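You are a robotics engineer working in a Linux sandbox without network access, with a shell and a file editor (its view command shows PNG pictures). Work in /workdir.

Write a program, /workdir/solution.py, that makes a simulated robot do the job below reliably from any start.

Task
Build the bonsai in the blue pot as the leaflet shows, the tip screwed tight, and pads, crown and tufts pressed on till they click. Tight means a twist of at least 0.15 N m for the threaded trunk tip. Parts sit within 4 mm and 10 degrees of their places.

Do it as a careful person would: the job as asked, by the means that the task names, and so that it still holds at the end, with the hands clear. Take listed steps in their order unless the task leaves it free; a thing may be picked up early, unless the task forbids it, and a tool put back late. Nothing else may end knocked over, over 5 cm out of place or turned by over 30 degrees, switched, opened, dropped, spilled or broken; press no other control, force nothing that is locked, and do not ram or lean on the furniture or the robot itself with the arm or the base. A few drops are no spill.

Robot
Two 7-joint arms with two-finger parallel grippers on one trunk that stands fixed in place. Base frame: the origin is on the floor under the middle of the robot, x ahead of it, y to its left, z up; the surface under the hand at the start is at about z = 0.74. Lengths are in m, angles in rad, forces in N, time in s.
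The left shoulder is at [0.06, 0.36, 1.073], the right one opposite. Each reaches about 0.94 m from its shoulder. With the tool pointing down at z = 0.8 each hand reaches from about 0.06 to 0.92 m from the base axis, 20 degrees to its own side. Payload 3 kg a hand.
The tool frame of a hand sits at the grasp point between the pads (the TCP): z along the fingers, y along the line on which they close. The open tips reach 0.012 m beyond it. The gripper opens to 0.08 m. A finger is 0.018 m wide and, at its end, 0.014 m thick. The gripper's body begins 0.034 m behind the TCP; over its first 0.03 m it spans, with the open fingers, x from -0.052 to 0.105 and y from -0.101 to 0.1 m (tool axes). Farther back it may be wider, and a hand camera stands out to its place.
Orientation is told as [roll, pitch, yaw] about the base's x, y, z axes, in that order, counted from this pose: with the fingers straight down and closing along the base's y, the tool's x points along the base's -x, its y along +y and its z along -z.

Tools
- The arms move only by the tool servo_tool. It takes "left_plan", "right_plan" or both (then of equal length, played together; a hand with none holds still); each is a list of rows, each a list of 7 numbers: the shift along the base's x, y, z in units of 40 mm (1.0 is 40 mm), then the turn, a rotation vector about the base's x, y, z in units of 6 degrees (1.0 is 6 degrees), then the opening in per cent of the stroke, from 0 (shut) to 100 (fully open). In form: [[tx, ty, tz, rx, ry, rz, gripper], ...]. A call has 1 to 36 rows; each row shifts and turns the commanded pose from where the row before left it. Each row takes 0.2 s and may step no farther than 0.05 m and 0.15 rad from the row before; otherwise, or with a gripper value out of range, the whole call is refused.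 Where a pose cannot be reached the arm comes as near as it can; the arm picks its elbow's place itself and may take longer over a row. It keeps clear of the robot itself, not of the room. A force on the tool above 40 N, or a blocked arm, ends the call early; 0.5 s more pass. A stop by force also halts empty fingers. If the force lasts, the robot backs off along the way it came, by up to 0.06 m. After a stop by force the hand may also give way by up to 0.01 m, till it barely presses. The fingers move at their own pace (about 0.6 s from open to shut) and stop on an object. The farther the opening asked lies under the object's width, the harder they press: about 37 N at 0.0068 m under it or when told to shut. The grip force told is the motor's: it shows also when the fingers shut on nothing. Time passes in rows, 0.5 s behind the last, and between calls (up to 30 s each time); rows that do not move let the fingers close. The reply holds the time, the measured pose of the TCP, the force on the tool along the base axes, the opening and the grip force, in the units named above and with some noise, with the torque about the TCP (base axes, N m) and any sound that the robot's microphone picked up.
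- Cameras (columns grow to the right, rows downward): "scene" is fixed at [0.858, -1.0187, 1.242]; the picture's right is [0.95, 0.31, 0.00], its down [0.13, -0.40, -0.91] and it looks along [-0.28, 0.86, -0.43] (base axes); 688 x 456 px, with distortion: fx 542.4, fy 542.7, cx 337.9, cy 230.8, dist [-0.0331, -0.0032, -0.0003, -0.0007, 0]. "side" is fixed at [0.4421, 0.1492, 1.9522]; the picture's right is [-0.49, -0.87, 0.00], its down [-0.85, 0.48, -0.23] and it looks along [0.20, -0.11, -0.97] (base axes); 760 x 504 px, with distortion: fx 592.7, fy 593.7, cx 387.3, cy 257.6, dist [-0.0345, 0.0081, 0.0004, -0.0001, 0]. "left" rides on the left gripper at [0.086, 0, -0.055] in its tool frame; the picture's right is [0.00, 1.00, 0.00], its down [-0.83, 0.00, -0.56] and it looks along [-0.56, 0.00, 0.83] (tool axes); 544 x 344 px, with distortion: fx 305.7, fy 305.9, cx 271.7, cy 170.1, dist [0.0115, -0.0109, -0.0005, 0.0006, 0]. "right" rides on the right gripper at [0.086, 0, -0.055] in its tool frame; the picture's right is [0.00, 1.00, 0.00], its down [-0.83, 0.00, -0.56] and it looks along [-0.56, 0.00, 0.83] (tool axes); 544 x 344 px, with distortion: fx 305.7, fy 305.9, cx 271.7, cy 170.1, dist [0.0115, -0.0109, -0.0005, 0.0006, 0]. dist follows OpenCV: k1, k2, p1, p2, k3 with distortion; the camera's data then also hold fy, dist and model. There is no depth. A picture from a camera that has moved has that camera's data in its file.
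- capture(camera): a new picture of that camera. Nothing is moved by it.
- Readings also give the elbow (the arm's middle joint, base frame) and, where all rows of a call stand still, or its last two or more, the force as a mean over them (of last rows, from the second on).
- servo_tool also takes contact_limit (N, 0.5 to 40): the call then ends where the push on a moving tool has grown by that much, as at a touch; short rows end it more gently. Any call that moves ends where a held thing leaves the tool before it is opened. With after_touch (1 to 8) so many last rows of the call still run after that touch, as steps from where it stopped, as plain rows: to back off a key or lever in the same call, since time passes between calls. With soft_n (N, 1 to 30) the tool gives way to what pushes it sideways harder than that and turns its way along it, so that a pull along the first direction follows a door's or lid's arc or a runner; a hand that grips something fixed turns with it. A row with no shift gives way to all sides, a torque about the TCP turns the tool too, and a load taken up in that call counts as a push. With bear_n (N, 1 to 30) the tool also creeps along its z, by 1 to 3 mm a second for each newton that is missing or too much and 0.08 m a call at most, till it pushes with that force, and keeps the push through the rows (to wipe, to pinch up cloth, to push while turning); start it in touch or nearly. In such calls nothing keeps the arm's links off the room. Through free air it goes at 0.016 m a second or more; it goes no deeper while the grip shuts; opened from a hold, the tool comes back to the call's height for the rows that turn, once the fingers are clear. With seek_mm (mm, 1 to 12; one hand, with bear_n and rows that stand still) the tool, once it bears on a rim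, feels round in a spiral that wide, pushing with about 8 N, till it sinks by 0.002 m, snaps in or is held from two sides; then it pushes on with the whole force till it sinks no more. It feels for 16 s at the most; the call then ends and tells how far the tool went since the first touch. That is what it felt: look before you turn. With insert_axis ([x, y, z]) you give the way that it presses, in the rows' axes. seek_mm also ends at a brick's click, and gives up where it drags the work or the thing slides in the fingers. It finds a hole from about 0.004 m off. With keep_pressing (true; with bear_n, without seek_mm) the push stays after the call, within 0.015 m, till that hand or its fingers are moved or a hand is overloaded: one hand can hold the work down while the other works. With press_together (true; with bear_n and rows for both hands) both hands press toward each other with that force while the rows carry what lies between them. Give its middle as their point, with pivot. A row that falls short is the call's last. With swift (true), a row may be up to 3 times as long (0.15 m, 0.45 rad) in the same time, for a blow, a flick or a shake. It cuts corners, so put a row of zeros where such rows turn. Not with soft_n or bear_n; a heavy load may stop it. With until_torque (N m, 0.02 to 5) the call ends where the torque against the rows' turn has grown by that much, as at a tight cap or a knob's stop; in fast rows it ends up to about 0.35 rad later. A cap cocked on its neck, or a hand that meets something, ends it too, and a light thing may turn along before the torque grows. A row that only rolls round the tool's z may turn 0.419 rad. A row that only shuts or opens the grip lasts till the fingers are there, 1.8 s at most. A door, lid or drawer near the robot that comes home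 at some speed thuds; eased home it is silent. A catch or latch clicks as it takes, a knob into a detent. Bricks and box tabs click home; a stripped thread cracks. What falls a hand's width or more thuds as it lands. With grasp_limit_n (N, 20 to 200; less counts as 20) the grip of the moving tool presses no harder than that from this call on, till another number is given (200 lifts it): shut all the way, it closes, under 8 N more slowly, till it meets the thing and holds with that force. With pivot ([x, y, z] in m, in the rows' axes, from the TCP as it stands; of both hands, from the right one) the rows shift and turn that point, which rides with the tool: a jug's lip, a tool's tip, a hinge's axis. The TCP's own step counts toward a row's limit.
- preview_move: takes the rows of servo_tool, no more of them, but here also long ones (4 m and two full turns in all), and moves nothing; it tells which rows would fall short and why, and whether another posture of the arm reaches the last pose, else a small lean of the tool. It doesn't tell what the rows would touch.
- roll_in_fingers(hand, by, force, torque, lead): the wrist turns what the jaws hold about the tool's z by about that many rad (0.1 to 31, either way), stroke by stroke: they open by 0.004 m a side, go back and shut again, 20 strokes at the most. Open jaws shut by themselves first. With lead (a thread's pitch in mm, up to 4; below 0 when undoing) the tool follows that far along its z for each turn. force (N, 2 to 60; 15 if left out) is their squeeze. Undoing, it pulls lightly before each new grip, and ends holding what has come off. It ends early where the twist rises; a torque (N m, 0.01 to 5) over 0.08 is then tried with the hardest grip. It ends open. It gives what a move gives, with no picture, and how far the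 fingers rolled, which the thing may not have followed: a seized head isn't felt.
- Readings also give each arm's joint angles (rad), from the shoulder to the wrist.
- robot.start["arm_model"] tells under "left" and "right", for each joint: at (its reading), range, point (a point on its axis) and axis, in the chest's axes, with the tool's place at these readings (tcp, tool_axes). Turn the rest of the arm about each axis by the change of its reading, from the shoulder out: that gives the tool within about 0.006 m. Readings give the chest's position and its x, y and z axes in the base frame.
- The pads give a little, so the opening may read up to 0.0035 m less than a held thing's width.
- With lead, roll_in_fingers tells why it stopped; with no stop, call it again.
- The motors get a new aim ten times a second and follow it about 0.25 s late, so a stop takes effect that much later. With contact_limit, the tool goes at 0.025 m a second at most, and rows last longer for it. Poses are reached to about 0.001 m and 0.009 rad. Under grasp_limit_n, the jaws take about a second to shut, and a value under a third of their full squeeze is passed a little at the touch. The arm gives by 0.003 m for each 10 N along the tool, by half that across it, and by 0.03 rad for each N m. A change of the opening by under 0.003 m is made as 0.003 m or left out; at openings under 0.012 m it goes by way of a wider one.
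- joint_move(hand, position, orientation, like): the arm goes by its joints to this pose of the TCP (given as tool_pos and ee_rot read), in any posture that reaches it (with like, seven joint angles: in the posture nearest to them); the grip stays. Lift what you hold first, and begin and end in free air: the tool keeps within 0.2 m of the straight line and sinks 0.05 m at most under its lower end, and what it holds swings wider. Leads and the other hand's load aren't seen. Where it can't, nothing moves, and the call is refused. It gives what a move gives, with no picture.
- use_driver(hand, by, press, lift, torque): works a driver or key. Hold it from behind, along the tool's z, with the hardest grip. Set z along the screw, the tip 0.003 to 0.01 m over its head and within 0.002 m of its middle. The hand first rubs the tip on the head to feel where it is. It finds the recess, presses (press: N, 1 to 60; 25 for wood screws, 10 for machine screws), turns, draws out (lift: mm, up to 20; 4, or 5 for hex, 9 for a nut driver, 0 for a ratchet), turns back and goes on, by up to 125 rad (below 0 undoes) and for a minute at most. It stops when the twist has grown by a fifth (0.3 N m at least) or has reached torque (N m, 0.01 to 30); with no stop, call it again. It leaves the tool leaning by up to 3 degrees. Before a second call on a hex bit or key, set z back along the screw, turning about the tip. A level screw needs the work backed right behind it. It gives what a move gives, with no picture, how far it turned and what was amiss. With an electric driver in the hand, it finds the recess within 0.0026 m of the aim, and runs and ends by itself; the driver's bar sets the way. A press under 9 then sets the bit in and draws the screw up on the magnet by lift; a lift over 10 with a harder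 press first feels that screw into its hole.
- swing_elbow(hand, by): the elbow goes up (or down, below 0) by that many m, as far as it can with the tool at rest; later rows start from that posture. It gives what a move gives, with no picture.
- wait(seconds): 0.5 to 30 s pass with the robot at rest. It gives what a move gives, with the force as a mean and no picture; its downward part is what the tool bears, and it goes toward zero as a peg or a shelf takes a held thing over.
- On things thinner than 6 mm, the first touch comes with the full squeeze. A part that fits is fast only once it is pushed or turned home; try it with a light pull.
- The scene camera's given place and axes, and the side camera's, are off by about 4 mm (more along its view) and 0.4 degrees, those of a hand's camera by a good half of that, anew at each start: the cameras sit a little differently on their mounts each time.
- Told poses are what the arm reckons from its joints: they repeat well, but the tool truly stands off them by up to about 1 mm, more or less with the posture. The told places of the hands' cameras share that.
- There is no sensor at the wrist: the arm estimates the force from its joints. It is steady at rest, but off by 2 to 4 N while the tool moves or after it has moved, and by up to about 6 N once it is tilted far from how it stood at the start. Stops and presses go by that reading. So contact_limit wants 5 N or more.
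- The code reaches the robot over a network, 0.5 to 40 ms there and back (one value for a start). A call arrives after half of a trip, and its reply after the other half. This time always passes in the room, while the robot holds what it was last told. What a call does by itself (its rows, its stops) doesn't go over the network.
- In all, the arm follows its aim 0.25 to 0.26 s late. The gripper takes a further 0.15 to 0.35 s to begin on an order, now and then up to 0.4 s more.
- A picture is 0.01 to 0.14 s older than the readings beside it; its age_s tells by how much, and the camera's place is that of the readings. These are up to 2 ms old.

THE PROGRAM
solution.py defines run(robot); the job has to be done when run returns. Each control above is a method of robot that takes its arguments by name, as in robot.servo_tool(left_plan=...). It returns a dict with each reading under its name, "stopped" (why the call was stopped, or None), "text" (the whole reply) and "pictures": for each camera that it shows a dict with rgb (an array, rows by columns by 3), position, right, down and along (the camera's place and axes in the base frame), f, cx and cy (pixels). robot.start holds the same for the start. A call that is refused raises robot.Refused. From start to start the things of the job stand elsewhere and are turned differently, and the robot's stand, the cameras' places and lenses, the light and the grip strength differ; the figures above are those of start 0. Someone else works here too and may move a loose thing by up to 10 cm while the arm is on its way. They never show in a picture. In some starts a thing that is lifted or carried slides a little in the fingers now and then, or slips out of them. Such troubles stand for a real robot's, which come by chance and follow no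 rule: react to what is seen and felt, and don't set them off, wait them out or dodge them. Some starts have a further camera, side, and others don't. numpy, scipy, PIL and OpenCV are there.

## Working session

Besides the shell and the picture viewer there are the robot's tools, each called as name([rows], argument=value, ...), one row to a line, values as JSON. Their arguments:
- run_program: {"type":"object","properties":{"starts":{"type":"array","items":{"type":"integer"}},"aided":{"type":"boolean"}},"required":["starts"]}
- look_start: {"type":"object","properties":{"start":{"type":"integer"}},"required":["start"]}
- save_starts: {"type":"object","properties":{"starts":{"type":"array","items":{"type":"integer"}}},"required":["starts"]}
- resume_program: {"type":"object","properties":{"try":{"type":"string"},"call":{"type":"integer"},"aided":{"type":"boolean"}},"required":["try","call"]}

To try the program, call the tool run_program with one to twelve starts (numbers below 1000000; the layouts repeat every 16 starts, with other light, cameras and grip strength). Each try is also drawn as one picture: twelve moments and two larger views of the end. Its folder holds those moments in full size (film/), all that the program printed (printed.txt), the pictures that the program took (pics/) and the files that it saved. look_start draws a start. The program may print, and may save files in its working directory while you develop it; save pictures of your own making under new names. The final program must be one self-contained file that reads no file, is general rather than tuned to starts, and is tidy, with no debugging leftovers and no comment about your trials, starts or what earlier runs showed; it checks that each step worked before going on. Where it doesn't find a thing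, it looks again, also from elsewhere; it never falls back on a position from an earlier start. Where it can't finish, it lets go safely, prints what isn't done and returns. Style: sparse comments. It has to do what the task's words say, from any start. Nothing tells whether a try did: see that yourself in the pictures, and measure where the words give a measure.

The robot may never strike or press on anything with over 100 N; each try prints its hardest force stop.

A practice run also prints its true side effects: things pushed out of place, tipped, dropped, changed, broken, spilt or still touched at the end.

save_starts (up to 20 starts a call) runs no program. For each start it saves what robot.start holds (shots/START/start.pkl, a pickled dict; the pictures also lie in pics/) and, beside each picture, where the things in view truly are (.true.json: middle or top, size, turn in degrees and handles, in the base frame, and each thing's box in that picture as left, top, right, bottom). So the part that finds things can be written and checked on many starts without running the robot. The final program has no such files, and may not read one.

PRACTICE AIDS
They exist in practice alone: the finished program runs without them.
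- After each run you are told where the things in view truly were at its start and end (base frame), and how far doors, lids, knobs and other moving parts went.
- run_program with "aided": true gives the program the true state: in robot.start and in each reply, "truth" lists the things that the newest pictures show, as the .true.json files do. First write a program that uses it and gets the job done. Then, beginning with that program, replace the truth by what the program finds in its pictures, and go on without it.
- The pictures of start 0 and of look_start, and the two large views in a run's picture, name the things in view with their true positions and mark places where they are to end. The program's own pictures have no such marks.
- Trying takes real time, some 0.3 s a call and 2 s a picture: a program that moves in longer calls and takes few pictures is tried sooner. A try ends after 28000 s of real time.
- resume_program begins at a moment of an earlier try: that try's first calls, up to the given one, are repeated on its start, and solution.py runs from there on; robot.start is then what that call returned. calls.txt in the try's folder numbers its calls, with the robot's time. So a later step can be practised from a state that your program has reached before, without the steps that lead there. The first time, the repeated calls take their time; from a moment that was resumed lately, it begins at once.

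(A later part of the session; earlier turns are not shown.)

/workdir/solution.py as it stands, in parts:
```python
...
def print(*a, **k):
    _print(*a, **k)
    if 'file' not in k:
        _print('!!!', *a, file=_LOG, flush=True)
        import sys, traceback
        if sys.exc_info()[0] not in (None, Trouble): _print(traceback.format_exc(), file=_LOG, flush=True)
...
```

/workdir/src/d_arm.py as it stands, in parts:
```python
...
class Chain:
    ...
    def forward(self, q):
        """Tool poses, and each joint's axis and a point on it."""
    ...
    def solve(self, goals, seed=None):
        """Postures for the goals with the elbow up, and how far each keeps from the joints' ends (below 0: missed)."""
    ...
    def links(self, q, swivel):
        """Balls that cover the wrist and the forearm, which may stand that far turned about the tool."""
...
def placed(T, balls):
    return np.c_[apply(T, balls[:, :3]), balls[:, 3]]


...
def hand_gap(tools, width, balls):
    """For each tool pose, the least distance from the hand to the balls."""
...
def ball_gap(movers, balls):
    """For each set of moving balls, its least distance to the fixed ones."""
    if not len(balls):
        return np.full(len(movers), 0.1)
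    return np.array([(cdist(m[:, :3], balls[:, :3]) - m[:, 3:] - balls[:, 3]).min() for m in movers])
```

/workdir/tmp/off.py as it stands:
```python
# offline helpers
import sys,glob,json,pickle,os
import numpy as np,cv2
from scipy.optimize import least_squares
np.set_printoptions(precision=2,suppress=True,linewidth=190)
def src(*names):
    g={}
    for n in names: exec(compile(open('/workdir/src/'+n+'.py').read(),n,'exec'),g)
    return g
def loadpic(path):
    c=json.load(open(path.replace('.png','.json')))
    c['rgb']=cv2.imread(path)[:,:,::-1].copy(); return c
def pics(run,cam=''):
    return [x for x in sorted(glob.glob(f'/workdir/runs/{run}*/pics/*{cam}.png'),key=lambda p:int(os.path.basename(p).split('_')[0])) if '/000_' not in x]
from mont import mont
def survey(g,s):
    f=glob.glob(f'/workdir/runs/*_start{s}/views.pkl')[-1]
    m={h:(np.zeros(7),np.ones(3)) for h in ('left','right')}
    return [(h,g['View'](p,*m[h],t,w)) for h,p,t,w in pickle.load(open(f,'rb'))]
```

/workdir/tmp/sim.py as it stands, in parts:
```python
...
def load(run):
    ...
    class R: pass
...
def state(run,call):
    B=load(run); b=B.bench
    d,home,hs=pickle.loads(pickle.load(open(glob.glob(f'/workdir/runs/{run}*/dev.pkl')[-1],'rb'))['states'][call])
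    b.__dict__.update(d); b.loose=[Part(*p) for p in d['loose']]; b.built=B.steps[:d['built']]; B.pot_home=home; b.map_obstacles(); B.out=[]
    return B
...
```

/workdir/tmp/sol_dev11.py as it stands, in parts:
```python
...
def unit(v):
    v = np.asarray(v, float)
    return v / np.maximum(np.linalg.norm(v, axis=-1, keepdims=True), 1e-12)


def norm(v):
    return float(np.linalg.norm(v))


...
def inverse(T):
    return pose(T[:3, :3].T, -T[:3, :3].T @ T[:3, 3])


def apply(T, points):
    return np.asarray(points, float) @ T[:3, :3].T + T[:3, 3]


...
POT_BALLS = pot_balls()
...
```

```bash
cd /workdir; cat src/h_plan.py; sed -n 50,70p runs/065_start167/calls.txt | cut -c1-250; ls runs/065_start167/ runs/065_start167/pics | head -60
```

```text
# ---------------------------------------------------------------- choosing how to carry a part

# the height on a part's axis at which the pads close, and its width there, in mm
GRIPS = {"large rock": (19, 36), "medium rock": (15, 28.5), "small rock": (13, 22.5), "tuft": (9, 28), "pad": (9, 51.5),
         "crown": (11, 57.5), "tip": (9, 26.5), "red": (14, 41), "yellow": (14, 37.5), "blue": (14, 35),
         "white": (14, 32), "orange": (14, 29.5)}
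COLLAR_WIDTH, ROD_WIDTH, STUD_WIDTH = 0.013, 0.009, 0.007
PLAY_TO_PICK, PLAY_TO_LEAVE = 0.009, 0.005
HIGH, LOW = 0.11, 0.045  # heights to look from
APART = 0.12  # between the hands before and after a handover
LEANS = (0, -15, 15, -28, 28, -41)


def grip_point(kind):
    height = GRIPS[kind][0]
    foot, top = np.array(SECTIONS[kind][:2])[:, :2] if kind in SECTIONS else np.zeros((2, 2))
    return np.r_[foot + (top - foot) * height / SECTION_HEIGHT, height] * MM


class Hold:
    """A part's pose in the tool frame, its width there, and how far above its seat the hand has to let it go."""

    def __init__(self, cost, T, width, drop=0.0):
        self.cost, self.T, self.width, self.drop = cost, T, width, drop

    def clears_foot(self):
        """Whether the whole hand keeps above the part's underside."""
        return hand_height(inverse(self.T)[None], self.width + PLAY_TO_PICK)[0] > 0.0015


def holds_at(point, width, turns, leans, touches):
    """Holds of a point; `touches` are where it meets the pads, as the tool's x and z in mm."""
    for lean, (x, z), (cost, R) in product(leans, touches, turns):
        R = turn([0, np.radians(lean), 0]) @ DOWNWARD @ R
        cost += abs(lean) / 90 + (abs(x) + z - 2.5) / 12
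        yield Hold(cost, pose(R, np.array([x, 0, z]) * MM - R @ point), width)


def round_holds(kind, rough):
    leans = [8, 15, 22, 29, 36, 43, 49, 55, *range(65, 146, 10), 130, 140] + [155, 168] * rough
    leans = [0, *(s * lean for lean in leans for s in (-1, 1))] + [180] * rough
    turns = [(0.0, np.eye(3))] + [(1.0, turn([roll, 0, 0])) for roll in (-0.2, 0.2) if rough]
    touches = [(0, 2.5), (0, 5), (0, 7.5), (-4, 8), (4, 8)] + [(0, 10.5)] * (rough and kind in LEAFY)
    return holds_at(grip_point(kind), GRIPS[kind][1] * MM, turns, leans, touches)


def askew_holds():
    """Holds of the lying tip at any turn of the hand, even end to end."""
    for T in YAWS:
        R = T[:3, :3] @ turn([0, TIP_LEAN, 0])
        middle, span = UP * 0.013, MODELS["tip"].points @ R[1]
        middle = middle + R[1] * ((span.min() + span.max()) / 2 - middle @ R[1])
        yield from holds_at(middle, np.ptp(span), [(0.6 + 2 * abs(R[1, 2]), R)], (*LEANS, -35, -47),
                            [(0, 2.5), (0, 5), (0, 8)])


def section_holds(kind, rough):
    # a slanted trunk tips in jaws that close along its slant
    slants = np.abs(YAWS[:, 1, :2] @ np.subtract(*SECTIONS[kind][:2])[:2])
    turns = [(0.1 * slant + (slant > 1.8), T[:3, :3]) for slant, T in zip(slants, YAWS) if rough or slant < 1.8]
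    groups = [(holds_at(grip_point(kind), GRIPS[kind][1] * MM, turns, LEANS, [(0, 2.5), (0, 5), (0, 8), (0, 11)]),
               twig_balls(kind))]
    for nodes in SECTIONS[kind][3] if rough else ():
        collar = np.r_[nodes[-1][:2], PEG_FOOT - 1.5] * MM
        groups.append((holds_at(collar, COLLAR_WIDTH, [(1.5, T[:3, :3]) for T in YAWS], LEANS, [(0, 7)]), BALLS[kind]))
    for group, body in groups:
        for hold in group:
            tools = np.array([shifted(inverse(hold.T), UP * rise) for rise in (0, 0.012, 0.03)])
            if hand_gap(tools, hold.width + PLAY_TO_PICK, body).min() > 0.0025:
                yield hold


def backs_out(hold, balls):
    """Whether the opened hand can leave a hold backward, past these balls in the part's frame."""
    tools = np.array([backed(inverse(hold.T), by) for by in (0, 0.012, 0.025, 0.045)])
    return all(hand_gap(tool[None], hold.width + PLAY_TO_PICK, balls)[0] > 0.002 for tool in tools)


def twig_holds(kind):
    """Holds of a twig from any side."""
    for nodes, i in product(SECTIONS[kind][3], (4, 6, 8)):
        line, radii = twig_line(nodes)
        along = align(line[i + 1] - line[i - 1], (1, 0, 0))
        rolls = np.radians(np.arange(0, 360, 10))
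        turns = [(2.5, yawed(flip) @ turn([roll, 0, 0]) @ along) for flip in (0, np.pi) for roll in rolls]
        for hold in holds_at(line[i] * MM, 2 * radii[i] * MM, turns, (0, -28, 28, -50), [(0, 7), (0, 9)]):
            if backs_out(hold, BALLS[kind]):
                yield hold


def drop_of(hold, entry):
    """How far a section is above its seat when the rod through it comes near the hand."""
    depths = np.arange(0.03, entry, 0.003)
    tools = np.array([shifted(inverse(hold.T), -UP * depth) for depth in depths]).reshape(-1, 4, 4)
    blocked = depths[hand_gap(tools, OPEN, balls_at([0, 0, 0], 0.0055)) < 0.002]
    return entry - blocked[0] + 0.003 if len(blocked) else 0.0


@cache
def holds(kind, entry=None):
    """The ways to hold a part for a seat with that entry, or else just to move it aside; the best first."""
    options = list((section_holds if kind in SECTIONS else round_holds)(kind, entry is None))
    if entry is None:
        options += askew_holds() if kind == "tip" else twig_holds(kind) if kind in SECTIONS else []
    elif kind in SECTIONS:
        for hold in options:
            hold.drop = drop_of(hold, entry)
            hold.cost += hold.drop / 0.05
    elif kind == "tip":
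        for hold in options:
            hold.cost += 0.6 * (hold.T[0, 2] < 0 and hold.T[2, 2] > -0.6)  # the camera would look from below
    else:
        options = [hold for hold in options if hold.clears_foot()]
    return sorted(options, key=lambda hold: hold.cost)


def swinging_holds(kind):
    """Holds of a twig's collar that close round the rod's axis."""
    options = []
    for x, y, _ in (nodes[-1] for nodes in SECTIONS[kind][3]):
        turns = [(abs(off), yawed(off + flip - heading((x, y)))) for off in (0, -0.3, 0.3) for flip in (0, np.pi)]
        options += holds_at(np.array([x, y, PEG_FOOT - 1.5]) * MM, COLLAR_WIDTH, turns, LEANS, [(0, 7)])
    return sorted(options, key=lambda hold: hold.cost)


def pushing_holds(kind):
    """Ways to set the lowest edge of the shut fingers on a part's top."""
    top, upright = UP * PROFILES[kind][-1][0] * MM, [(0, np.eye(3))]
    return [hold for lean in (*LEANS, -52) for hold in holds_at(top, 0.0, upright, [lean], [(8 * np.sign(lean), 12)])]


def raking_holds():
    """Ways to lay the end of one open finger, which reaches the farthest, on a point."""
    options = []
    for lean, side, roll in product((-78, -70, -60, 60, 70, 78), (-1, 1), (0, 0.2)):
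        hold, = holds_at(np.zeros(3), OPEN, [(0, turn([side * roll, 0, 0]))], [lean], [(8 * np.sign(lean), 10)])
        options.append(Hold(0.0, shifted(hold.T, [0, side * (OPEN / 2 + 0.007), 0]), OPEN))
    return options


def pot_holds(built):
    """Holds of the pot by the highest thing that is fast on it: the rod, its stud or the tip."""
    kinds, handle = [step.kind for step in built], (ROD_TOP - 11, ROD_WIDTH, 2.5)
    if "tip" in kinds:
        handle = ROD_TOP + 12, GRIPS["tip"][1] * MM, 5
    elif "orange" in kinds:
        handle = STUD_TOP - 4, STUD_WIDTH, 8
    height, width, touch = handle
    turns = [(0.2 * (k % 2), yawed(k * np.pi / 2)) for k in range(4)]
    options = holds_at(np.r_[ROD, height] * MM, width, turns, (0, -15, 15, -28), [(0, touch)])
    return sorted(options, key=lambda hold: hold.cost)


def equivalents(kind, T):
    """The poses that a part cannot be told from."""
    if kind in SECTIONS:
        return T[None]
    spins = YAWS if tilt_of(T) < 0.5 else np.vstack([YAWS, YAWS @ pose(yawed(np.radians(5)))])
    return pose(yawed(heading(T[:3, 2])) @ turn([0, tilt_of(T), 0]), T[:3, 3]) @ spins


class Visit:
    """Poses of a part, at one of which the hand is to take or leave it among these obstacles."""

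    def __init__(self, poses, balls, floor, play=PLAY_TO_PICK, entry=0.0):
        self.poses, self.balls, self.floor, self.play, self.entry = poses, balls, floor, play, entry

    def costs(self, hand, hold):
        tools = pose(None, UP * hold.drop * (self.entry > 0)) @ self.poses @ inverse(hold.T)
        return hand.rate(tools, hold.width + self.play, self.balls, self.floor, HIGH + max(self.entry - hold.drop, 0))


class Plan:
    """A hand, its hold, and the part's poses at the first and the last visit."""

    def __init__(self, cost, hand, hold, poses):
        self.cost, self.hand, self.hold, self.start, self.goal = cost, hand, hold, poses[0], poses[-1]


def plan_carry(hands, options, *visits, enough=0.0):
    """The cheapest hand and hold that serve all the visits (or any that cost less than `enough`), or None."""
    best, least = None, np.inf
    for hold, hand in product(options, hands):
        if hold.cost > least - 0.1 or least < enough:
            break
        total, poses = hold.cost, []
        for visit in visits:
            costs = visit.costs(hand, hold)
            total += costs.min()
            poses.append(visit.poses[costs.argmin()])
            if total >= least:
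                break
        else:
            best, least = Plan(total, hand, hold, poses), total
    return best


def plan_meeting(giver, first, taker, second, balls, floor):
    """The part's pose in mid-air at which both hands can hold it, facing each other, or None."""
    between = align(first.T[2, :3] - second.T[2, :3], (0, -giver.side, 0))
    poses = np.array([pose(turn([0, roll, 0]) @ between, (x, 0, floor + z))
                      for roll in np.radians(np.arange(0, 360, 15)) for x in (0.45, 0.55) for z in (0.2, 0.3, 0.4)])
    costs = 3 * (poses[:, 2, 3] - floor)
    for (hand, hold), by in product(((giver, first), (taker, second)), (0, APART)):
        costs += hand.rate(backed(poses @ inverse(hold.T), by), OPEN, balls + [0, 0, 0, 0.03], floor + 0.03, 0)
    return poses[costs.argmin()] if np.isfinite(costs.min()) else None


def plan_handover(hands, kind, pickup):
    """Plans for one hand to pick a part up as it lies and for the other to take it from its top, or None."""
    twigs = twig_balls(kind) if kind in SECTIONS else np.array([[0, 0, -1, 0]])
    standing = [hold for hold in holds(kind)
                if hold.cost < 1 and hold.T[2, 2] < -0.7 and backs_out(hold, twigs) and hold.clears_foot()]
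    if kind not in SECTIONS:
        standing = [Hold(hold.cost, hold.T @ YAWS[9], hold.width) for hold in standing]
    from_below = sorted(holds(kind), key=lambda hold: hold.cost - 3 * hold.T[2, 2])
    for first, (giver, taker) in product(from_below, (hands, hands[::-1])):
        lift = plan_carry([giver], [first], pickup)
        if not lift or lift.cost > first.cost + 1 or not backs_out(first, twigs):
            continue
        body = placed(inverse(first.T), hand_balls(first.width + PLAY_TO_PICK))
        for second in standing:
            if first.T[2, :3] @ second.T[2, :3] < 0.2 and backs_out(second, body) and backs_out(
                    first, placed(inverse(second.T), hand_balls(second.width + PLAY_TO_PICK))):
                meeting = plan_meeting(giver, first, taker, second, pickup.balls, pickup.floor)
                if meeting is not None:
                    return lift, Plan(0, taker, second, [meeting])
    return None
50 83.9 s capture
51 116.0 s servo_tool
52 116.9 s servo_tool
53 116.9 s capture
54 118.5 s servo_tool
55 118.5 s capture
56 119.4 s servo_tool
57 120.1 s servo_tool
58 120.8 s servo_tool
59 123.5 s servo_tool
60 124.2 s servo_tool
61 125.5 s servo_tool
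62 127.2 s servo_tool
63 133.0 s servo_tool
64 134.6 s servo_tool
65 138.1 s servo_tool
66 139.6 s servo_tool
67 141.1 s servo_tool
68 147.3 s servo_tool
69 147.3 s capture
70 149.3 s servo_tool
runs/065_start167/:
bench.pkl
calls.txt
dev.pkl
film
film.png
log.txt
pics
printed.txt
solution.py

runs/065_start167/pics:
000_left.json
000_left.png
000_right.json
000_right.png
000_scene.json
000_scene.png
000_side.json
000_side.png
007_left.json
007_left.png
009_left.json
009_left.png
012_left.json
012_left.png
014_left.json
014_left.png
016_left.json
016_left.png
019_left.json
019_left.png
024_right.json
024_right.png
026_right.json
026_right.png
028_right.json
028_right.png
031_right.json
031_right.png
033_right.json
033_right.png
035_right.json
035_right.png
038_right.json
038_right.png
040_right.json
040_right.png
043_right.json
043_right.png
045_right.json
045_right.png
053_left.json
053_left.png
056_left.json
056_left.png
058_left.json
058_left.png
061_left.json
061_left.png
```

```bash
cd /workdir; cat > tmp/cap.py <<'E'
def run(robot):
    for c in ('scene','side'):
        try: robot.capture(camera=c)
        except Exception as e: print(e)
    print(robot.start['text'] if 'text' in robot.start else robot.start.keys())
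E
cp solution.py tmp/solution_dev13.py; cp tmp/cap.py solution.py
```

```text
(no output)
```

resume_program(try="065_start167", call=61)

```text
start 167: the program ran to its end; ended at 126 s after 2 calls; force stops 0; side effects: pine tip is still touched; pine pot is still touched; picture: runs/066_start167/film.png
truly, at the start (base frame, m): glazed pot middle [0.591, 0.015, 0.839], turned -89.0 degrees; large rock middle [0.396, 0.103, 0.76], turned -67.0 degrees; medium rock middle [0.449, 0.036, 0.755], turned -103.0 degrees; small rock middle [0.444, -0.059, 0.753], turned -47.0 degrees; thickest trunk section middle [0.446, 0.329, 0.768], turned -176.0 degrees; thick trunk section middle [0.419, 0.521, 0.759], turned 131.0 degrees; medium trunk section middle [0.415, 0.209, 0.767], turned -94.0 degrees; thin trunk section middle [0.678, 0.39, 0.759], turned 104.0 degrees; thinnest trunk section middle [0.539, 0.241, 0.768], turned 7.0 degrees; blossom tuft middle [0.385, -0.054, 0.75], turned -159.0 degrees; blossom tuft middle [0.754, 0.062, 0.75], turned 133.0 degrees; foliage pad middle [0.382, 0.023, 0.75], turned -76.0 degrees; foliage pad middle [0.411, -0.137, 0.75], turned -92.0 degrees; foliage pad middle [0.585, -0.2, 0.75], turned 57.0 degrees; foliage pad middle [0.748, -0.184, 0.75], turned 63.0 degrees; foliage pad middle [0.395, -0.392, 0.75], turned -96.0 degrees
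truly, at the end (base frame, m): glazed pot middle [0.591, 0.015, 0.839], turned -89.0 degrees; large rock middle [0.396, 0.103, 0.76], turned -67.0 degrees; medium rock middle [0.449, 0.036, 0.755], turned -103.0 degrees; small rock middle [0.444, -0.059, 0.753], turned -47.0 degrees; thickest trunk section middle [0.446, 0.329, 0.768], turned -176.0 degrees; thick trunk section middle [0.419, 0.521, 0.759], turned 131.0 degrees; medium trunk section middle [0.415, 0.209, 0.767], turned -94.0 degrees; thin trunk section middle [0.678, 0.39, 0.759], turned 104.0 degrees; thinnest trunk section middle [0.539, 0.241, 0.768], turned 7.0 degrees; blossom tuft middle [0.385, -0.054, 0.75], turned -159.0 degrees; blossom tuft middle [0.754, 0.062, 0.75], turned 133.0 degrees; foliage pad middle [0.382, 0.023, 0.75], turned -76.0 degrees; foliage pad middle [0.411, -0.137, 0.75], turned -92.0 degrees; foliage pad middle [0.585, -0.2, 0.75], turned 57.0 degrees; foliage pad middle [0.748, -0.184, 0.75], turned 63.0 degrees; foliage pad middle [0.395, -0.392, 0.75], turned -96.0 degrees
t: 125.5
left_tool_pos: [0.7209, 0.1205, 0.7617]
left_ee_rot: [0.175, -0.043, 1.073]
left_force: [-1.1, -2.8, 0.9]
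left_mean force: [-0.98, -2.89, 0.97]
left_moment: [0.38, -0.15, 0.03]
left_gripper_width: 0.0245
left_finger_force: 24.7
left_joint angles: [0.496, 1.007, -0.183, 1.306, 0.108, 1.009, 1.396]
left_elbow: [0.3401, 0.2258, 1.1729]
right_tool_pos: [0.3297, -0.4794, 1.0806]
right_ee_rot: [-0.003, 0.0, -0.001]
right_force: [0.0, 0.6, 0.8]
right_mean force: [-0.1, 0.63, 0.77]
right_moment: [0.02, -0.02, -0.15]
right_gripper_width: 0.08
right_finger_force: 0.1
right_joint angles: [-0.286, -0.852, -0.113, 2.773, -0.094, 1.216, -0.328]
right_elbow: [-0.1191, -0.3171, 1.343]
left joints allow a turn about the tool's z of: [5.411, -0.873]
the left forearm leant on something, up to 8 N
chest position: [-0.0001, -0.0001, 1.073]
chest axes: [[1.0, 0.0, 0.0001], [0.0, 1.0, -0.0001], [-0.0001, 0.0001, 1.0]]
```

```bash
cd /workdir; cp tmp/solution_dev13.py solution.py; ls runs/066_start167/pics | tail; cat tmp/sim.py
```

```text
076_scene.json
076_scene.png
077_side.json
077_side.png
# dry run of the planning logic on recorded benches
from off import *
import time
g=src('a_base','b_models','c_view','d_arm','e_hand','f_find','g_bench','h_plan','i_job'); globals().update(g)
RUNS={0:'019_start0',3:'021_start3',7:'021_start7',15:'023_start63',**{s%16:f'022_start{s}' for s in (49,50,52,53,54,56,57,58,59,60,61,62)},69:'030_start69',71:'030_start71',79:'030_start79'}
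def load(run):
    d,start=pickle.load(open(glob.glob(f'/workdir/runs/{run}*/bench.pkl')[-1],'rb'))
    start['pictures']=pickle.load(open('/workdir/shots/0/start.pkl','rb'))['pictures']
    class R: pass
    R.start=start; B=Dry(R); b=B.bench; b.__dict__.update(d); b.loose=[Part(*p) for p in d['loose'] if not(p[0]=='tuft' and p[1][1,3]>.55)]
    for p in b.loose:
        if p.kind=='tip': p.T=grounded('tip',p.T,b.floor_at(p.T[:2,3]))
    b.map_obstacles(); B.pot_home=b.pot
    return B
class Dry(Builder):
    def take(s,part,plan):
        plan.hand.part=part; plan.hand.hold=plan.hold.T; s.bench.loose.remove(part); s.last=plan; return True
    def set_down(s,hand,goal):
        p=hand.part; s.out.append(f'[{p.kind} {(p.T[:2,3]*1e3).round()}->{(goal[:2,3]*1e3).round()} {s.last.cost:.1f}]'); p.T=goal; s.bench.loose.append(p); hand.part=None
    def take_stock(s): pass
    def shift_pot(s,goal):
        b=s.bench; w=difference(goal,b.pot)
        if norm(w[:3])+.1*abs(w[5])<.01: return
        sw=b.swept(goal); b.reserved=np.vstack([b.reserved,sw])
        for _ in range(8):
            if not any(map(s.move_aside,b.in_way(sw))): break
        if b.in_way(sw): s.out.append('[POT BLOCKED]'); return
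        d=difference(goal,b.pot); s.out.append(f'[POT {(d[:2]*1e3).round()} {np.degrees(d[5]):.0f}]'); b.pot=goal
def state(run,call):
    B=load(run); b=B.bench
    d,home,hs=pickle.loads(pickle.load(open(glob.glob(f'/workdir/runs/{run}*/dev.pkl')[-1],'rb'))['states'][call])
    b.__dict__.update(d); b.loose=[Part(*p) for p in d['loose']]; b.built=B.steps[:d['built']]; B.pot_home=home; b.map_obstacles(); B.out=[]
    return B
if __name__=='__main__':
  for L in map(int,sys.argv[1:]):
    t=time.time(); B=load(RUNS[L]); B.out=[]
    B.place_pot(True); B.out.append(f'({time.time()-t:.0f}s)'); B.make_room(); B.out.append(f'({time.time()-t:.0f}s)')
    for s in B.steps:
        try: p=B.fetch(s); B.out.append(f'{s.kind[:3]}{p.hand.name[0].upper()}{p.cost:.1f}')
        except Trouble as e: B.out.append(f'FAIL {e}')
        B.bench.built.append(s)
    print(L,f'{time.time()-t:.0f}s',' '.join(B.out),flush=True)
```

```bash
cd /workdir/tmp; cat > w2.py <<'E'
from sim import *
import json
from PIL import Image
np.set_printoptions(precision=3,suppress=True,linewidth=200)
B=state('065_start167',50); b=B.bench; h=B.hands[0]
q=np.array([0.496, 1.007, -0.183, 1.306, 0.108, 1.009, 1.396])
T,axes,pts=h.chain.forward(q[None]); print(T[0]); print(pts[0])
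balls=placed(b.pot,POT_BALLS); tall=balls[balls[:,2]>b.floor+.03]
top=balls[balls[:,2].argmax()]; print('rod top',top)
for sw in (0,0.15,0.3):
    L=h.chain.links(q[None],sw); print('real',sw,ball_gap(L,tall))
qp,sl=h.chain.solve(T); print(qp,sl)
for sw in (0,0.15,0.3):
    L=h.chain.links(qp,sw); print('plan',sw,ball_gap(L,tall))
print('hand',hand_gap(T,0.026,balls))
L=h.chain.links(q[None],0)[0][:7]
print(np.linalg.norm(L[:,:3]-top[:3],axis=1)-L[:,3])
wrist,elbow=pts[0,5],pts[0,3]; e=unit(elbow-wrist); inward=-np.sign(h.chain.point[1,1])*axes[0,5]
d=top[:3]-wrist; print('along',d@e, (d@e)/norm(elbow-wrist),'inward',d@inward,'other',d@np.cross(e,inward), 'e.inw',e@inward)
Ti=inverse(T[0]); print('rod top in tool',apply(Ti,top[:3]))
out=[]
for name in ('076_scene','077_side'):
    j=json.load(open(f'/workdir/runs/066_start167/pics/{name}.json')); im=np.array(Image.open(f'/workdir/runs/066_start167/pics/{name}.png').convert('RGB'))
    P=np.array(j['position']); R=np.array([j['right'],j['down'],j['along']])
    im=cv2.resize(im,None,fx=3,fy=3,interpolation=cv2.INTER_CUBIC)
    def pr(p):
        c=R@(p-P); return (np.array([j['cx'],j['cy']])+j['f']*c[:2]/c[2]+.5)*3, j['f']/c[2]*3
    for l in L:
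        uv,s=pr(l[:3]); cv2.circle(im,tuple(np.int32(uv)),int(s*l[3]),(255,0,0),1)
    for l in tall:
        uv,s=pr(l[:3]); cv2.circle(im,tuple(np.int32(uv)),1,(0,255,255),1)
    for p in pts[0]:
        uv,s=pr(p); cv2.circle(im,tuple(np.int32(uv)),4,(255,255,0),-1)
    u,v=np.int32(pr(pts[0,5])[0]); im=np.pad(im,((400,400),(400,400),(0,0))); out.append(im[v+400-380:v+400+380,u+400-380:u+400+380])
Image.fromarray(np.hstack(out)).save('b.png')
E
python3 w2.py
```

```text
[[-0.477 -0.869 -0.132  0.721]
 [-0.878  0.463  0.121  0.12 ]
 [-0.044  0.174 -0.984  0.762]
 [ 0.     0.     0.     1.   ]]
[[0.06  0.36  1.073]
 [0.06  0.36  1.073]
 [0.295 0.233 1.242]
 [0.34  0.225 1.173]
 [0.666 0.122 0.979]
 [0.666 0.122 0.979]
 [0.734 0.108 0.86 ]]
rod top [0.606 0.024 0.937 0.003]
real 0 [0.001]
real 0.15 [-0.003]
real 0.3 [-0.002]
[[ 0.371  0.997 -0.012  1.307 -0.067  1.007  1.482]] [0.595]
plan 0 [0.006]
plan 0.15 [-0.002]
plan 0.3 [-0.005]
hand [0.021]
[0.065 0.098 0.172 0.26  0.004 0.031 0.098]
along 0.0020951251924199716 0.005334350422175557 inward 0.11421519728052537 other -0.04242261296604331 e.inw -0.022691525641285355
rod top in tool [ 0.131  0.086 -0.169]
```

View /workdir/tmp/b.png

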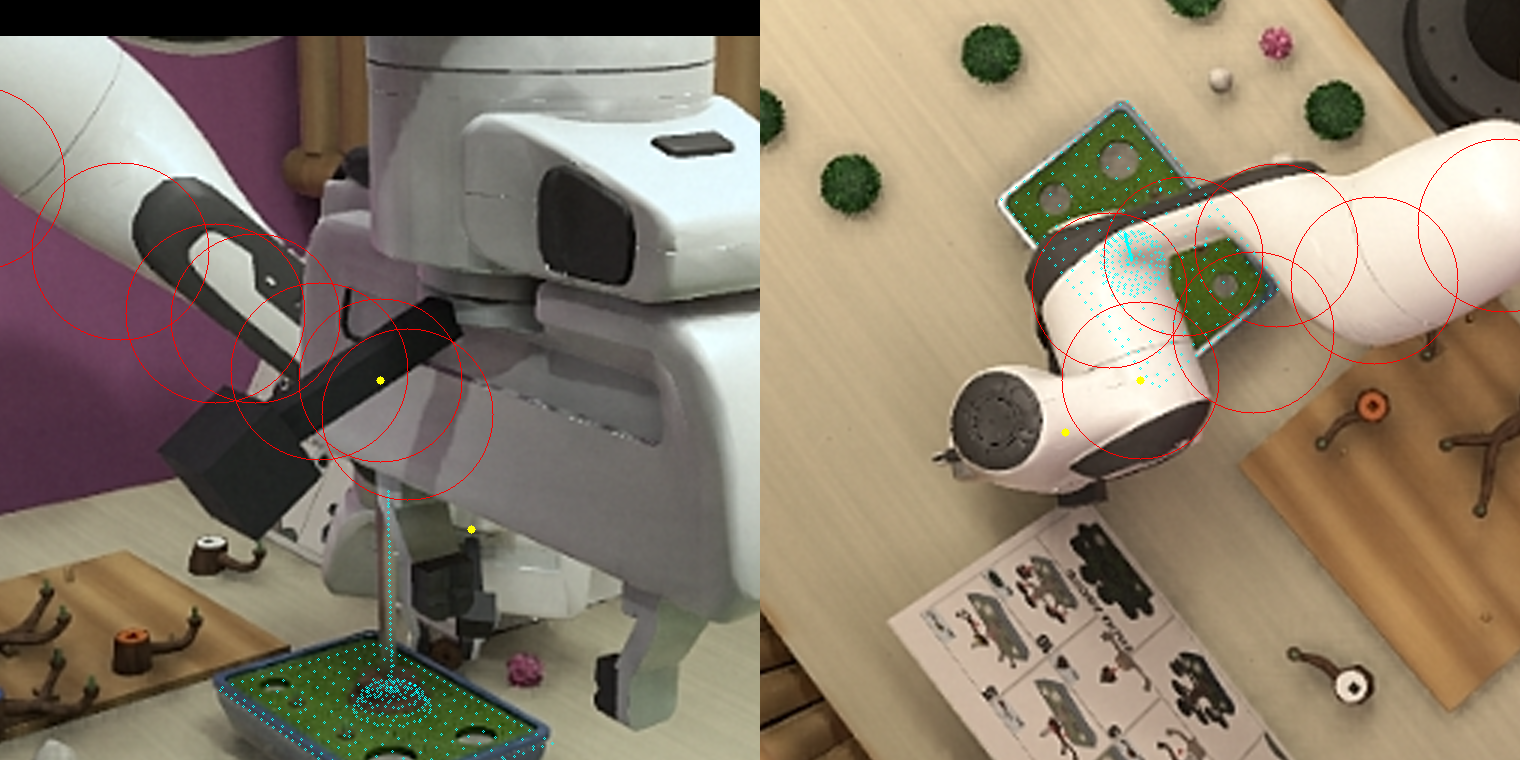

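```bash
cd /workdir; sed -n 1,400p src/i_job.py
```

```text
# ---------------------------------------------------------------- the job

# Where the left hand looks over the table from, as x, y and pitch; the right one mirrors it.
SURVEY = [(0.4, 0.42, -22), (0.58, 0.42, -18), (0.62, 0.42, 12), (0.62, 0.24, 12), (0.62, 0.08, -15), (0.4, 0.1, -22)]
SURVEY_HEIGHT = 0.34
AWKWARD, FEASIBLE = 2.0, 9.0  # costs of a plan; for an awkward one the bare pot is rather shifted
POT_SHIFTS, SEAT_MARGIN = (0.04, 0.08, 0.12), 0.0015
THREAD_LEAD, THREAD_TURN, TIGHT = 1.5, 27, 0.18  # mm, rad, N m
RAKE = 0.06  # how far a part is drawn in from beyond the reach
ATTEMPTS = 10


class Builder:
    def __init__(self, robot):
        readings = dict(robot.start)
        self.hands = [Hand(robot, name, readings) for name in HANDS]
        self.bench, self.steps = Bench(), leaflet_steps()
        self.pot_home, self.vain_searches = None, 0
        for hand in self.hands:
            hand.off_limits = self.other(hand).bulk(self.other(hand).home)

    # -- getting about

    def other(self, hand):
        return self.hands[hand is self.hands[0]]

    def park(self, hand):
        if norm(difference(hand.tool, hand.home)) > 0.02:
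            hand.travel(hand.home, self.bench.balls(), self.bench.floor)

    def move(self, hand, goal):
        self.park(self.other(hand))
        hand.travel(goal, self.bench.balls(), self.bench.floor)

    # -- looking

    def survey(self):
        """Pictures of the whole table; after each search in vain they are taken from elsewhere."""
        views, aside = {hand: [] for hand in self.hands}, yawed(2.4 * self.vain_searches)[:, 0] * 0.04
        aside *= self.vain_searches > 0
        self.vain_searches += 1
        for hand in self.hands:
            hand.opening = OPEN
            for x, y, pitch in SURVEY:
                self.move(hand, facing(aside + (x, hand.side * y, self.bench.floor + SURVEY_HEIGHT), 0, pitch))
                views[hand].append(hand.look())
            hand.gain[:] = 1 / table_colour(views[hand])
        return sum(views.values(), [])

    def look_round(self, hand, point, distance, count):
        """Pictures of a point from reachable poses that differ as much as they can."""
        bench, sight = self.bench, apply(hand.camera, UP * distance)
        tools = [facing((0, 0, 0), yaw, pitch) for yaw in range(0, 360, 20) for pitch in (-35, -15, 10)]
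        tools = np.array([shifted(T, point - apply(T, sight)) for T in tools])
        costs = hand.rate(tools, OPEN, bench.balls() + [0, 0, 0, 0.015], bench.floor + 0.08, 0)
        tools, chosen = tools[costs < max(0.6, np.sort(costs)[2 * count])], []
        while len(chosen) < min(count, len(tools)):
            chosen.append(max(tools, key=lambda T: min(norm(difference(T, U)[3:]) for U in chosen or tools[:1])))
        views = []
        for T in sorted(chosen, key=lambda T: hand.chain.solve(T[None])[0][0, 6]):
            self.move(hand, T)
            views.append(hand.look())
        return views

    def calibrate(self, survey):
        """Learns how the hand cameras really sit, from pictures of the pot and of the fingers."""
        bench, mounts = self.bench, [hand.mount for hand in self.hands]
        views = sum((self.look_round(hand, apply(bench.pot, UP * 0.1), 0.235, 4) for hand in self.hands[::-1]), [])
        views += [view for view in survey if view.inside(view.project(bench.pot[:3, 3]), 30)]
        model, hidden, pot, spread = bench.pot_model(), bench.masks(views), bench.pot, doubt(0.005, 0.003, 0.003, 0.05)
        for fingers in (False, True):
            pot = fit_pose(model, pot, views, spread, (8, 8, 6, 4, 3, 2), hidden, mounts, fingers).T
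        if sum(fit_pose(model, pot, [view], np.full(6, 1e-4), (2,), [mask]).belied(0.4)
               for view, mask in zip(views, hidden)) > 1:
            for mount in mounts:
                mount[:] = 0
            raise Trouble("the pot moved while it was looked at")
        bench.floor = pot[2, 3]
        bench.pot = self.pot_home = pose(yawed(heading(pot[:3, 0])), pot[:3, 3])

    def take_stock(self):
        """Finds the pot and all loose parts afresh."""
        bench, before, views = self.bench, self.bench.pot, self.survey()
        bench.map_fixtures(views)
        if not bench.find_pot(views):
            raise Trouble("the pot was not found")
        if self.pot_home is None:
            self.calibrate(views)
        elif norm(bench.pot[:2, 3] - before[:2, 3]) > 0.02:
            self.pot_home = bench.pot
        wanted, bench.phantoms = Counter(step.kind for step in self.steps if step not in bench.built), []
        self.list_parts(views, wanted)
        if wanted - bench.count():
            closer = sum((self.look_round(hand, apply(bench.pot, UP * 0.09), 0.25, 4) for hand in self.hands[::-1]), [])
            self.refit_pot(closer)
            self.list_parts(views + closer, wanted)
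            for kind in wanted - bench.count():
                self.search_pot(kind, closer)
        if len(bench.loose) + len(bench.built) >= len(self.steps):
            self.vain_searches = 0

    def retake_stock(self):
        """Takes stock in the midst of plans that rest on the pot's place."""
        home = self.pot_home
        self.take_stock()
        if self.pot_home is not home:
            raise Trouble("the pot has been moved")

    def list_parts(self, views, wanted):
        self.bench.find_parts(views, wanted)
        for part in [part for part in self.bench.loose if not part.sure and part.kind not in (*SECTIONS, "tip")]:
            self.inspect(part)

    def inspect(self, part):
        """Looks closely at which way up a part lies."""
        bench, middle = self.bench, apply(part.T, middle_of(part.kind))
        views = self.look_round(self.hands[int(middle[1] < 0)], middle, 0.19, 3)
        if views:
            middles = [middle, *(middle + ring(0, 0, 0, 0.006, 4))] if part.kind in HOLLOWS else [middle]
            fit = fit_posture(part.kind, middles, views, bench.masks(views, bench.pot_bodies()))
            part.sure, xy = tilt_of(fit.T) < 0.2, fit.T[:2, 3]
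            part.T = resting(part.kind, xy, bench.floor_at(xy)) if part.sure else fit.T
            if fit.share() < 0.35:
                bench.loose.remove(part)
                bench.phantoms.append(middle[:2])

    def search_pot(self, kind, views):
        """Looks on the pot for a part that is missing from the table; it may have dropped into its place."""
        bench, step = self.bench, self.steps[len(self.bench.built)]
        if kind == step.kind and kind not in LEAFY:
            bench.built.append(step)
            if self.sits(step, views, 0.002, step.entry * (kind == "tip")):
                return
            bench.built.remove(step)
        fit = bench.find_perched(kind, views)
        if fit.share() > 0.55:
            T = max(fit.T, grounded(kind, fit.T, bench.floor + MOSS * MM), key=lambda T: T[2, 3])
            bench.loose.append(Part(kind, T, perched=True))

    def refit_part(self, part, views):
        bench, T = self.bench, part.T
        free = part.kind in SECTIONS or part.perched or tilt_of(T) > 0.1
        spread = doubt(0.004, 0.003, 0.06, 0.1) if free else doubt(0.004, 0.0005, 0.005, 0.001)
        hidden = bench.masks(views, bench.tree_bodies() if part.perched else bench.pot_bodies())
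        fit = fit_pose(part.model, T, views, spread, (10, 6, 4, 3), hidden)
        if fit.belied(0.25 if part.kind in HOLLOWS else 0.45):
            bench.loose.remove(part)
            raise Trouble(f"the {part.name} is not where it was")
        part.T = fit.T if part.kind in SECTIONS else untwisted(fit.T, T)

    def refit_pot(self, views):
        bench, fit = self.bench, self.bench.fit_pot(views)
        if fit.latest > 80 and fit.belied(0.33):
            raise Trouble("the pot is not where it was")
        bench.pot = pose(yawed(heading(fit.T[:3, 0])), [*fit.T[:2, 3], bench.floor])
        return fit.T

    def refit_built(self, step, pot, views, across=0.0007, height=0.0007):
        """Fits a built part; of a section it notes how it is turned on the rod."""
        model, hidden = self.bench.pot_model(step), self.bench.masks(views)
        starts = [pot @ step.seat]
        if step.kind in SECTIONS:
            starts = [pot @ step.place @ pose(yawed(yaw)) for yaw in (0, -0.05, 0.05)]
        fit = fit_best(model, starts, views, hidden, doubt(across, height, 0.006, 0.03), (8, 5, 3, 2))
        if step.kind in SECTIONS and fit.share(BARK) > 0.45:
            step.askew = np.clip(difference(fit.T, pot @ step.place)[5], -0.08, 0.08)
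        return fit

    def refit_seat(self, step, views):
        """The pose of a step's seat as the pictures from above show it."""
        views = [view for view in views if view.camera[2, 2] < -0.1]
        pot = self.refit_pot(views)
        if step.on is not None:
            fit = self.refit_built(step.on, pot, views)
            pot = fit.T @ inverse(step.on.seat) if fit.share() > 0.4 else pot
        return pot @ step.seat

    @staticmethod
    def fit_held(hand, start, view):
        kind, model = hand.part.kind, hand.part.model
        spread = np.r_[0.003, 0.001, 0.003, (0.02, 0.08, 0.02) if kind in SECTIONS else (0.01, 0.05, 0.01)]
        search = [view.from_tool()], None, spread, (14, 10, 6, 4, 3)
        fit = fit_best(model, [start], *search)
        if fit.belied(0.7):
            slides = [shifted(pose(turn([0, sag, 0])) @ start, -hand.tool[2, :3] * drop * MM)
                      for drop in (-5, 0, 5, 10, 15) for sag in ((0, -0.17, 0.17) if kind in SECTIONS else (0,))]
            slid = fit_best(model, slides, *search)
            fit = slid if slid.share() > fit.share() + 0.1 else fit
        if fit.belied(0.4):
            raise Trouble(f"the {hand.part.name} has shifted in the fingers")
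        return fit.T if kind in SECTIONS else untwisted(fit.T, start)

    def refit_hold(self, hand, view):
        """Corrects the held part's pose; a round part's uneven outline only tells how far it has slid."""
        kind, seen = hand.part.kind, self.fit_held(hand, hand.seen, view)
        if kind in SECTIONS:
            hand.hold = hand.seen = seen
        elif norm(difference(seen, hand.seen)[:3]) > (0.0045 if kind in HOLLOWS else 0.0023):
            hand.hold, hand.seen = seen @ inverse(hand.seen) @ hand.hold, seen
        if kind in HOLLOWS:
            foot = fit_pose(foot_model(kind), hand.hold, [view.from_tool()], doubt(0.002, 0.002, 0.001, 0.001),
                            (14, 10, 6, 4, 3, 2))
            if len(foot.seen) > 15 and foot.share() > 0.75:
                hand.hold = pose(hand.hold[:3, :3], foot.T[:3, 3])
        view.load = kind, hand.hold

    # -- planning

    def ahead(self, part, step):
        """The obstacles as they will be when the step's turn comes."""
        bench, index = self.bench, self.steps.index(step)
        gone = {step.kind for step in self.steps[len(bench.built):index]} - {step.kind for step in self.steps[index:]}
        return bench.balls([part] + [other for other in bench.loose if other.kind in gone], self.steps[:index])

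    def at_part(self, part, balls):
        return Visit(equivalents(part.kind, part.T), balls, self.bench.floor)

    def at_seat(self, step, balls, pot=None):
        seat = (self.bench.pot if pot is None else pot) @ step.seat
        return Visit(equivalents(step.kind, seat), balls, self.bench.floor, PLAY_TO_LEAVE, step.entry)

    def plan(self, part, step, enough=0.0):
        balls, options = self.ahead(part, step), [] if part.astray else holds(part.kind, step.entry)
        return plan_carry(self.hands, options, self.at_part(part, balls), self.at_seat(step, balls), enough=enough)

    def serves(self, pot, thing, limit, margin):
        """Whether, with the pot there, a part can be picked up, or a seat be reached within that cost and margin."""
        bench = self.bench
        if isinstance(thing, Part):
            balls = np.vstack([bench.balls(bench.loose, pot=pot), placed(pot, POT_BALLS) + [0, 0, 0, 0.003]])
            return plan_carry(self.hands, holds(thing.kind), self.at_part(thing, balls), enough=FEASIBLE) is not None
        pot = shifted(pot, [3 * margin, 0, 0])
        balls = bench.balls(bench.loose, self.steps[:self.steps.index(thing)], pot) + [0, 0, 0, margin]
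        plan = plan_carry(self.hands, holds(thing.kind, thing.entry), self.at_seat(thing, balls, pot), enough=limit)
        return plan is not None and plan.cost < limit

    def first_serving(self, pots, things, limit=FEASIBLE, margin=0.0):
        for pot in pots:
            failed = next((thing for thing in things if not self.serves(pot, thing, limit, margin)), None)
            if failed is None:
                return pot
            things = [failed] + [thing for thing in things if thing is not failed]
        return None

    # -- carrying

    def take(self, part, plan):
        """Picks the part up; False where the closer look shows that the plan won't do."""
        hand, hold, bench, views = plan.hand, plan.hold, self.bench, []
        part.T, hand.opening = plan.start, hold.width + PLAY_TO_PICK
        self.move(hand, shifted(part.T @ inverse(hold.T), UP * HIGH))
        for height in (LOW, 0.03):
            views.append(hand.look())
            self.refit_part(part, views)
            tool = part.T @ inverse(hold.T)
            if not hand.clears(tool, bench.balls([part]), bench.floor):
                return False
            hand.settle(shifted(tool, UP * height))
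        if hand.feel(tool) > 0.003:
            bench.snags = np.vstack([bench.snags, hand.fingertips()])
            raise Trouble(f"the fingers met something beside the {part.name}")
        hand.settle(tool)
        hand.jaws(0)
        if not min(hold.width, GRIPS[part.kind][1] * MM) - 0.009 < hand.width < hold.width + 0.003:
            hand.jaws(hold.width + PLAY_TO_PICK)
            raise Trouble(f"the grip missed the {part.name}")
        hand.part, hand.hold, hand.gripped = part, inverse(hand.tool) @ part.T, hand.width
        hand.hold[1, 3] = hold.T[1, 3]
        bench.loose.remove(part)
        hand.seen = hand.hold
        bench.snags = bench.snags[:0]
        rod = apply(bench.pot, np.r_[ROD, STUD_TOP] * MM) - part.T[:3, 3]
        hand.rise(0.04 + max(rod[2], 0) * (norm(rod[:2]) < 0.01), 0.008)
        return True

    @staticmethod
    def let_go(hand):
        hand.jaws(hand.width + PLAY_TO_LEAVE + 0.003)
        hand.part = None

    def set_down(self, hand, goal):
        part, tool = hand.part, goal @ inverse(hand.hold)
        self.move(hand, shifted(tool, UP * LOW))
        spare = hand_height(tool[None], hand.width)[0] - self.bench.floor - 0.001
        hand.feel(shifted(tool, -UP * min(0.004 if part.astray else 0.001, spare)))
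        hand.check_load()
        part.sure, part.perched = not part.astray, False
        part.T = grounded(part.kind, hand.tool @ hand.hold, self.bench.floor)
        self.bench.loose.append(part)
        self.let_go(hand)
        hand.rise(LOW, 0.01)

    def lay_down(self, hand, tilts):
        """Sets the held part down wherever the hand can."""
        bench, part, regions = self.bench, hand.part, (STAGE, (0.55, 0.4 * hand.side))
        spots = np.vstack([bench.free_spots(part, tilt, near) for near, tilt in product(regions, tilts)])
        costs = hand.rate(spots @ inverse(hand.hold), hand.width + 0.01, bench.balls(), bench.floor, LOW)
        if np.isinf(costs).all():
            raise Trouble(f"no spot to lay the {part.name} down")
        self.set_down(hand, spots[costs.argmin()])
        part.sure = False

    def hand_over(self, giver, plan):
        """Passes the held part to the other hand in mid-air."""
        bench, part, taker, hold = self.bench, giver.part, plan.hand, plan.hold
        self.refit_hold(giver, giver.look())
        self.move(giver, plan.start @ inverse(giver.hold))
        tool, taker.opening = giver.tool @ giver.hold @ inverse(hold.T), hold.width + PLAY_TO_PICK + 0.003
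        taker.travel(backed(tool, APART), np.vstack([bench.balls(), giver.bulk(giver.tool)]), bench.floor)
        try:
            taker.settle(backed(tool, 0.03))
            if taker.feel(tool) > 0.003:
                raise Trouble(f"the hands met beside the {part.name}")
            taker.jaws(0)
            if not hold.width - 0.009 < taker.width < hold.width + 0.003:
                taker.jaws(hold.width + PLAY_TO_PICK)
                raise Trouble(f"the second hand missed the {part.name}")
            taker.part, taker.hold, taker.seen, taker.gripped = part, hold.T, hold.T, taker.width
            self.let_go(giver)
        finally:
            empty = giver if taker.part else taker
            full = self.other(empty)
            empty.go(backed(empty.tool, APART), 0.01)
            empty.travel(empty.home, np.vstack([bench.balls(), full.bulk(full.tool)]), bench.floor)

    def turn_over(self, part):
        """Stands a tumbled part up by passing it from hand to hand; tells whether there is a way to."""
        plans = plan_handover(self.hands, part.kind, self.at_part(part, self.bench.balls([part])))
        if plans and self.take(part, plans[0]):
            self.hand_over(plans[0].hand, plans[1])
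            self.lay_down(plans[1].hand, [0])
            self.retake_stock()
        return bool(plans)

    def move_aside(self, part, step=None):
        """Takes a part to a free spot, given a step to one from which it can go to its seat; tells whether it did."""
        bench, kind, balls = self.bench, part.kind, self.bench.balls([part])
        if tilt_of(part.T) > 2.3 and part.tumbled:
            return self.turn_over(part)
        for tilt in part.rests:
            spots = Visit(bench.free_spots(part, tilt), balls, bench.floor, PLAY_TO_LEAVE)
            plan = len(spots.poses) and plan_carry(self.hands, holds(kind), self.at_part(part, balls), spots)
            if plan:
                break
        if not plan and part.tumbled:
            return self.turn_over(part)
        if plan and step and not part.astray:
            served = spots.poses[np.isfinite(spots.costs(plan.hand, plan.hold))]
            later = self.ahead(part, step)
            starts = Visit(np.vstack([equivalents(kind, T)[:36:9] for T in served]), later, bench.floor)
            onward = plan_carry(self.hands, holds(kind, step.entry), starts, self.at_seat(step, later))
            if onward:
                spots.poses = equivalents(kind, onward.start)
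                plan = plan_carry(self.hands, holds(kind), self.at_part(part, balls), spots) or plan
            elif norm(plan.goal[:2, 3] - part.T[:2, 3]) < 0.12:
                return False
        if plan and self.take(part, plan):
            self.set_down(plan.hand, plan.goal)
            if tilt or kind in SECTIONS or not part.sure:
                self.retake_stock()
        return bool(plan)

    def rake_in(self, part):
        """Draws a part that no grip reaches nearer, with one finger on its top; tells whether it did."""
        bench, middle = self.bench, apply(part.T, grip_point(part.kind))
        hand, points = self.hands[int(middle[1] < 0)], apply(part.T, part.model.points)
        away, balls = middle - hand.chain.point[1], bench.balls([part])
        if norm(away) < hand.chain.span + 0.19:
            return False
        way = -unit(away * [1, 1, 0]) * RAKE
        top = np.r_[middle[:2], points[np.linalg.norm(points[:, :2] - middle[:2], axis=1) < 0.02, 2].max()]
        for share in (-0.06, 0, 0.12):
            visit = Visit(pose(None, top + way * share) @ YAWS, np.vstack([balls, balls - [*way, 0]]), bench.floor, 0)
            if plan := plan_carry([hand], raking_holds(), visit):
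                tool, hand.opening = plan.start @ inverse(plan.hold.T), OPEN
                self.move(hand, shifted(tool, UP * 0.02))
                hand.feel(shifted(tool, -UP * 0.01))
                pressed = shifted(hand.tool, -UP * 0.002)
                hand.follow((pressed, CREEP), (shifted(pressed, way), SLOW))
                hand.rise(HIGH)
                part.sure = False
                self.retake_stock()
                return True
        return False

    def free_up(self, part, step):
        """Moves the part to a better spot, or else a neighbour out of its way; tells whether it did."""
        if self.move_aside(part, step):
            return True
        plan = plan_carry(self.hands, holds(part.kind), self.at_part(part, self.bench.balls(self.bench.loose)))
        if plan is None:
            return self.rake_in(part)
        for other in self.bench.loose[:]:
            visit = Visit(plan.start[None], placed(other.T, BALLS[other.kind]), self.bench.floor)
            if other is not part and np.isinf(visit.costs(plan.hand, plan.hold)[0]) and self.move_aside(other):
                return True
        return False
```

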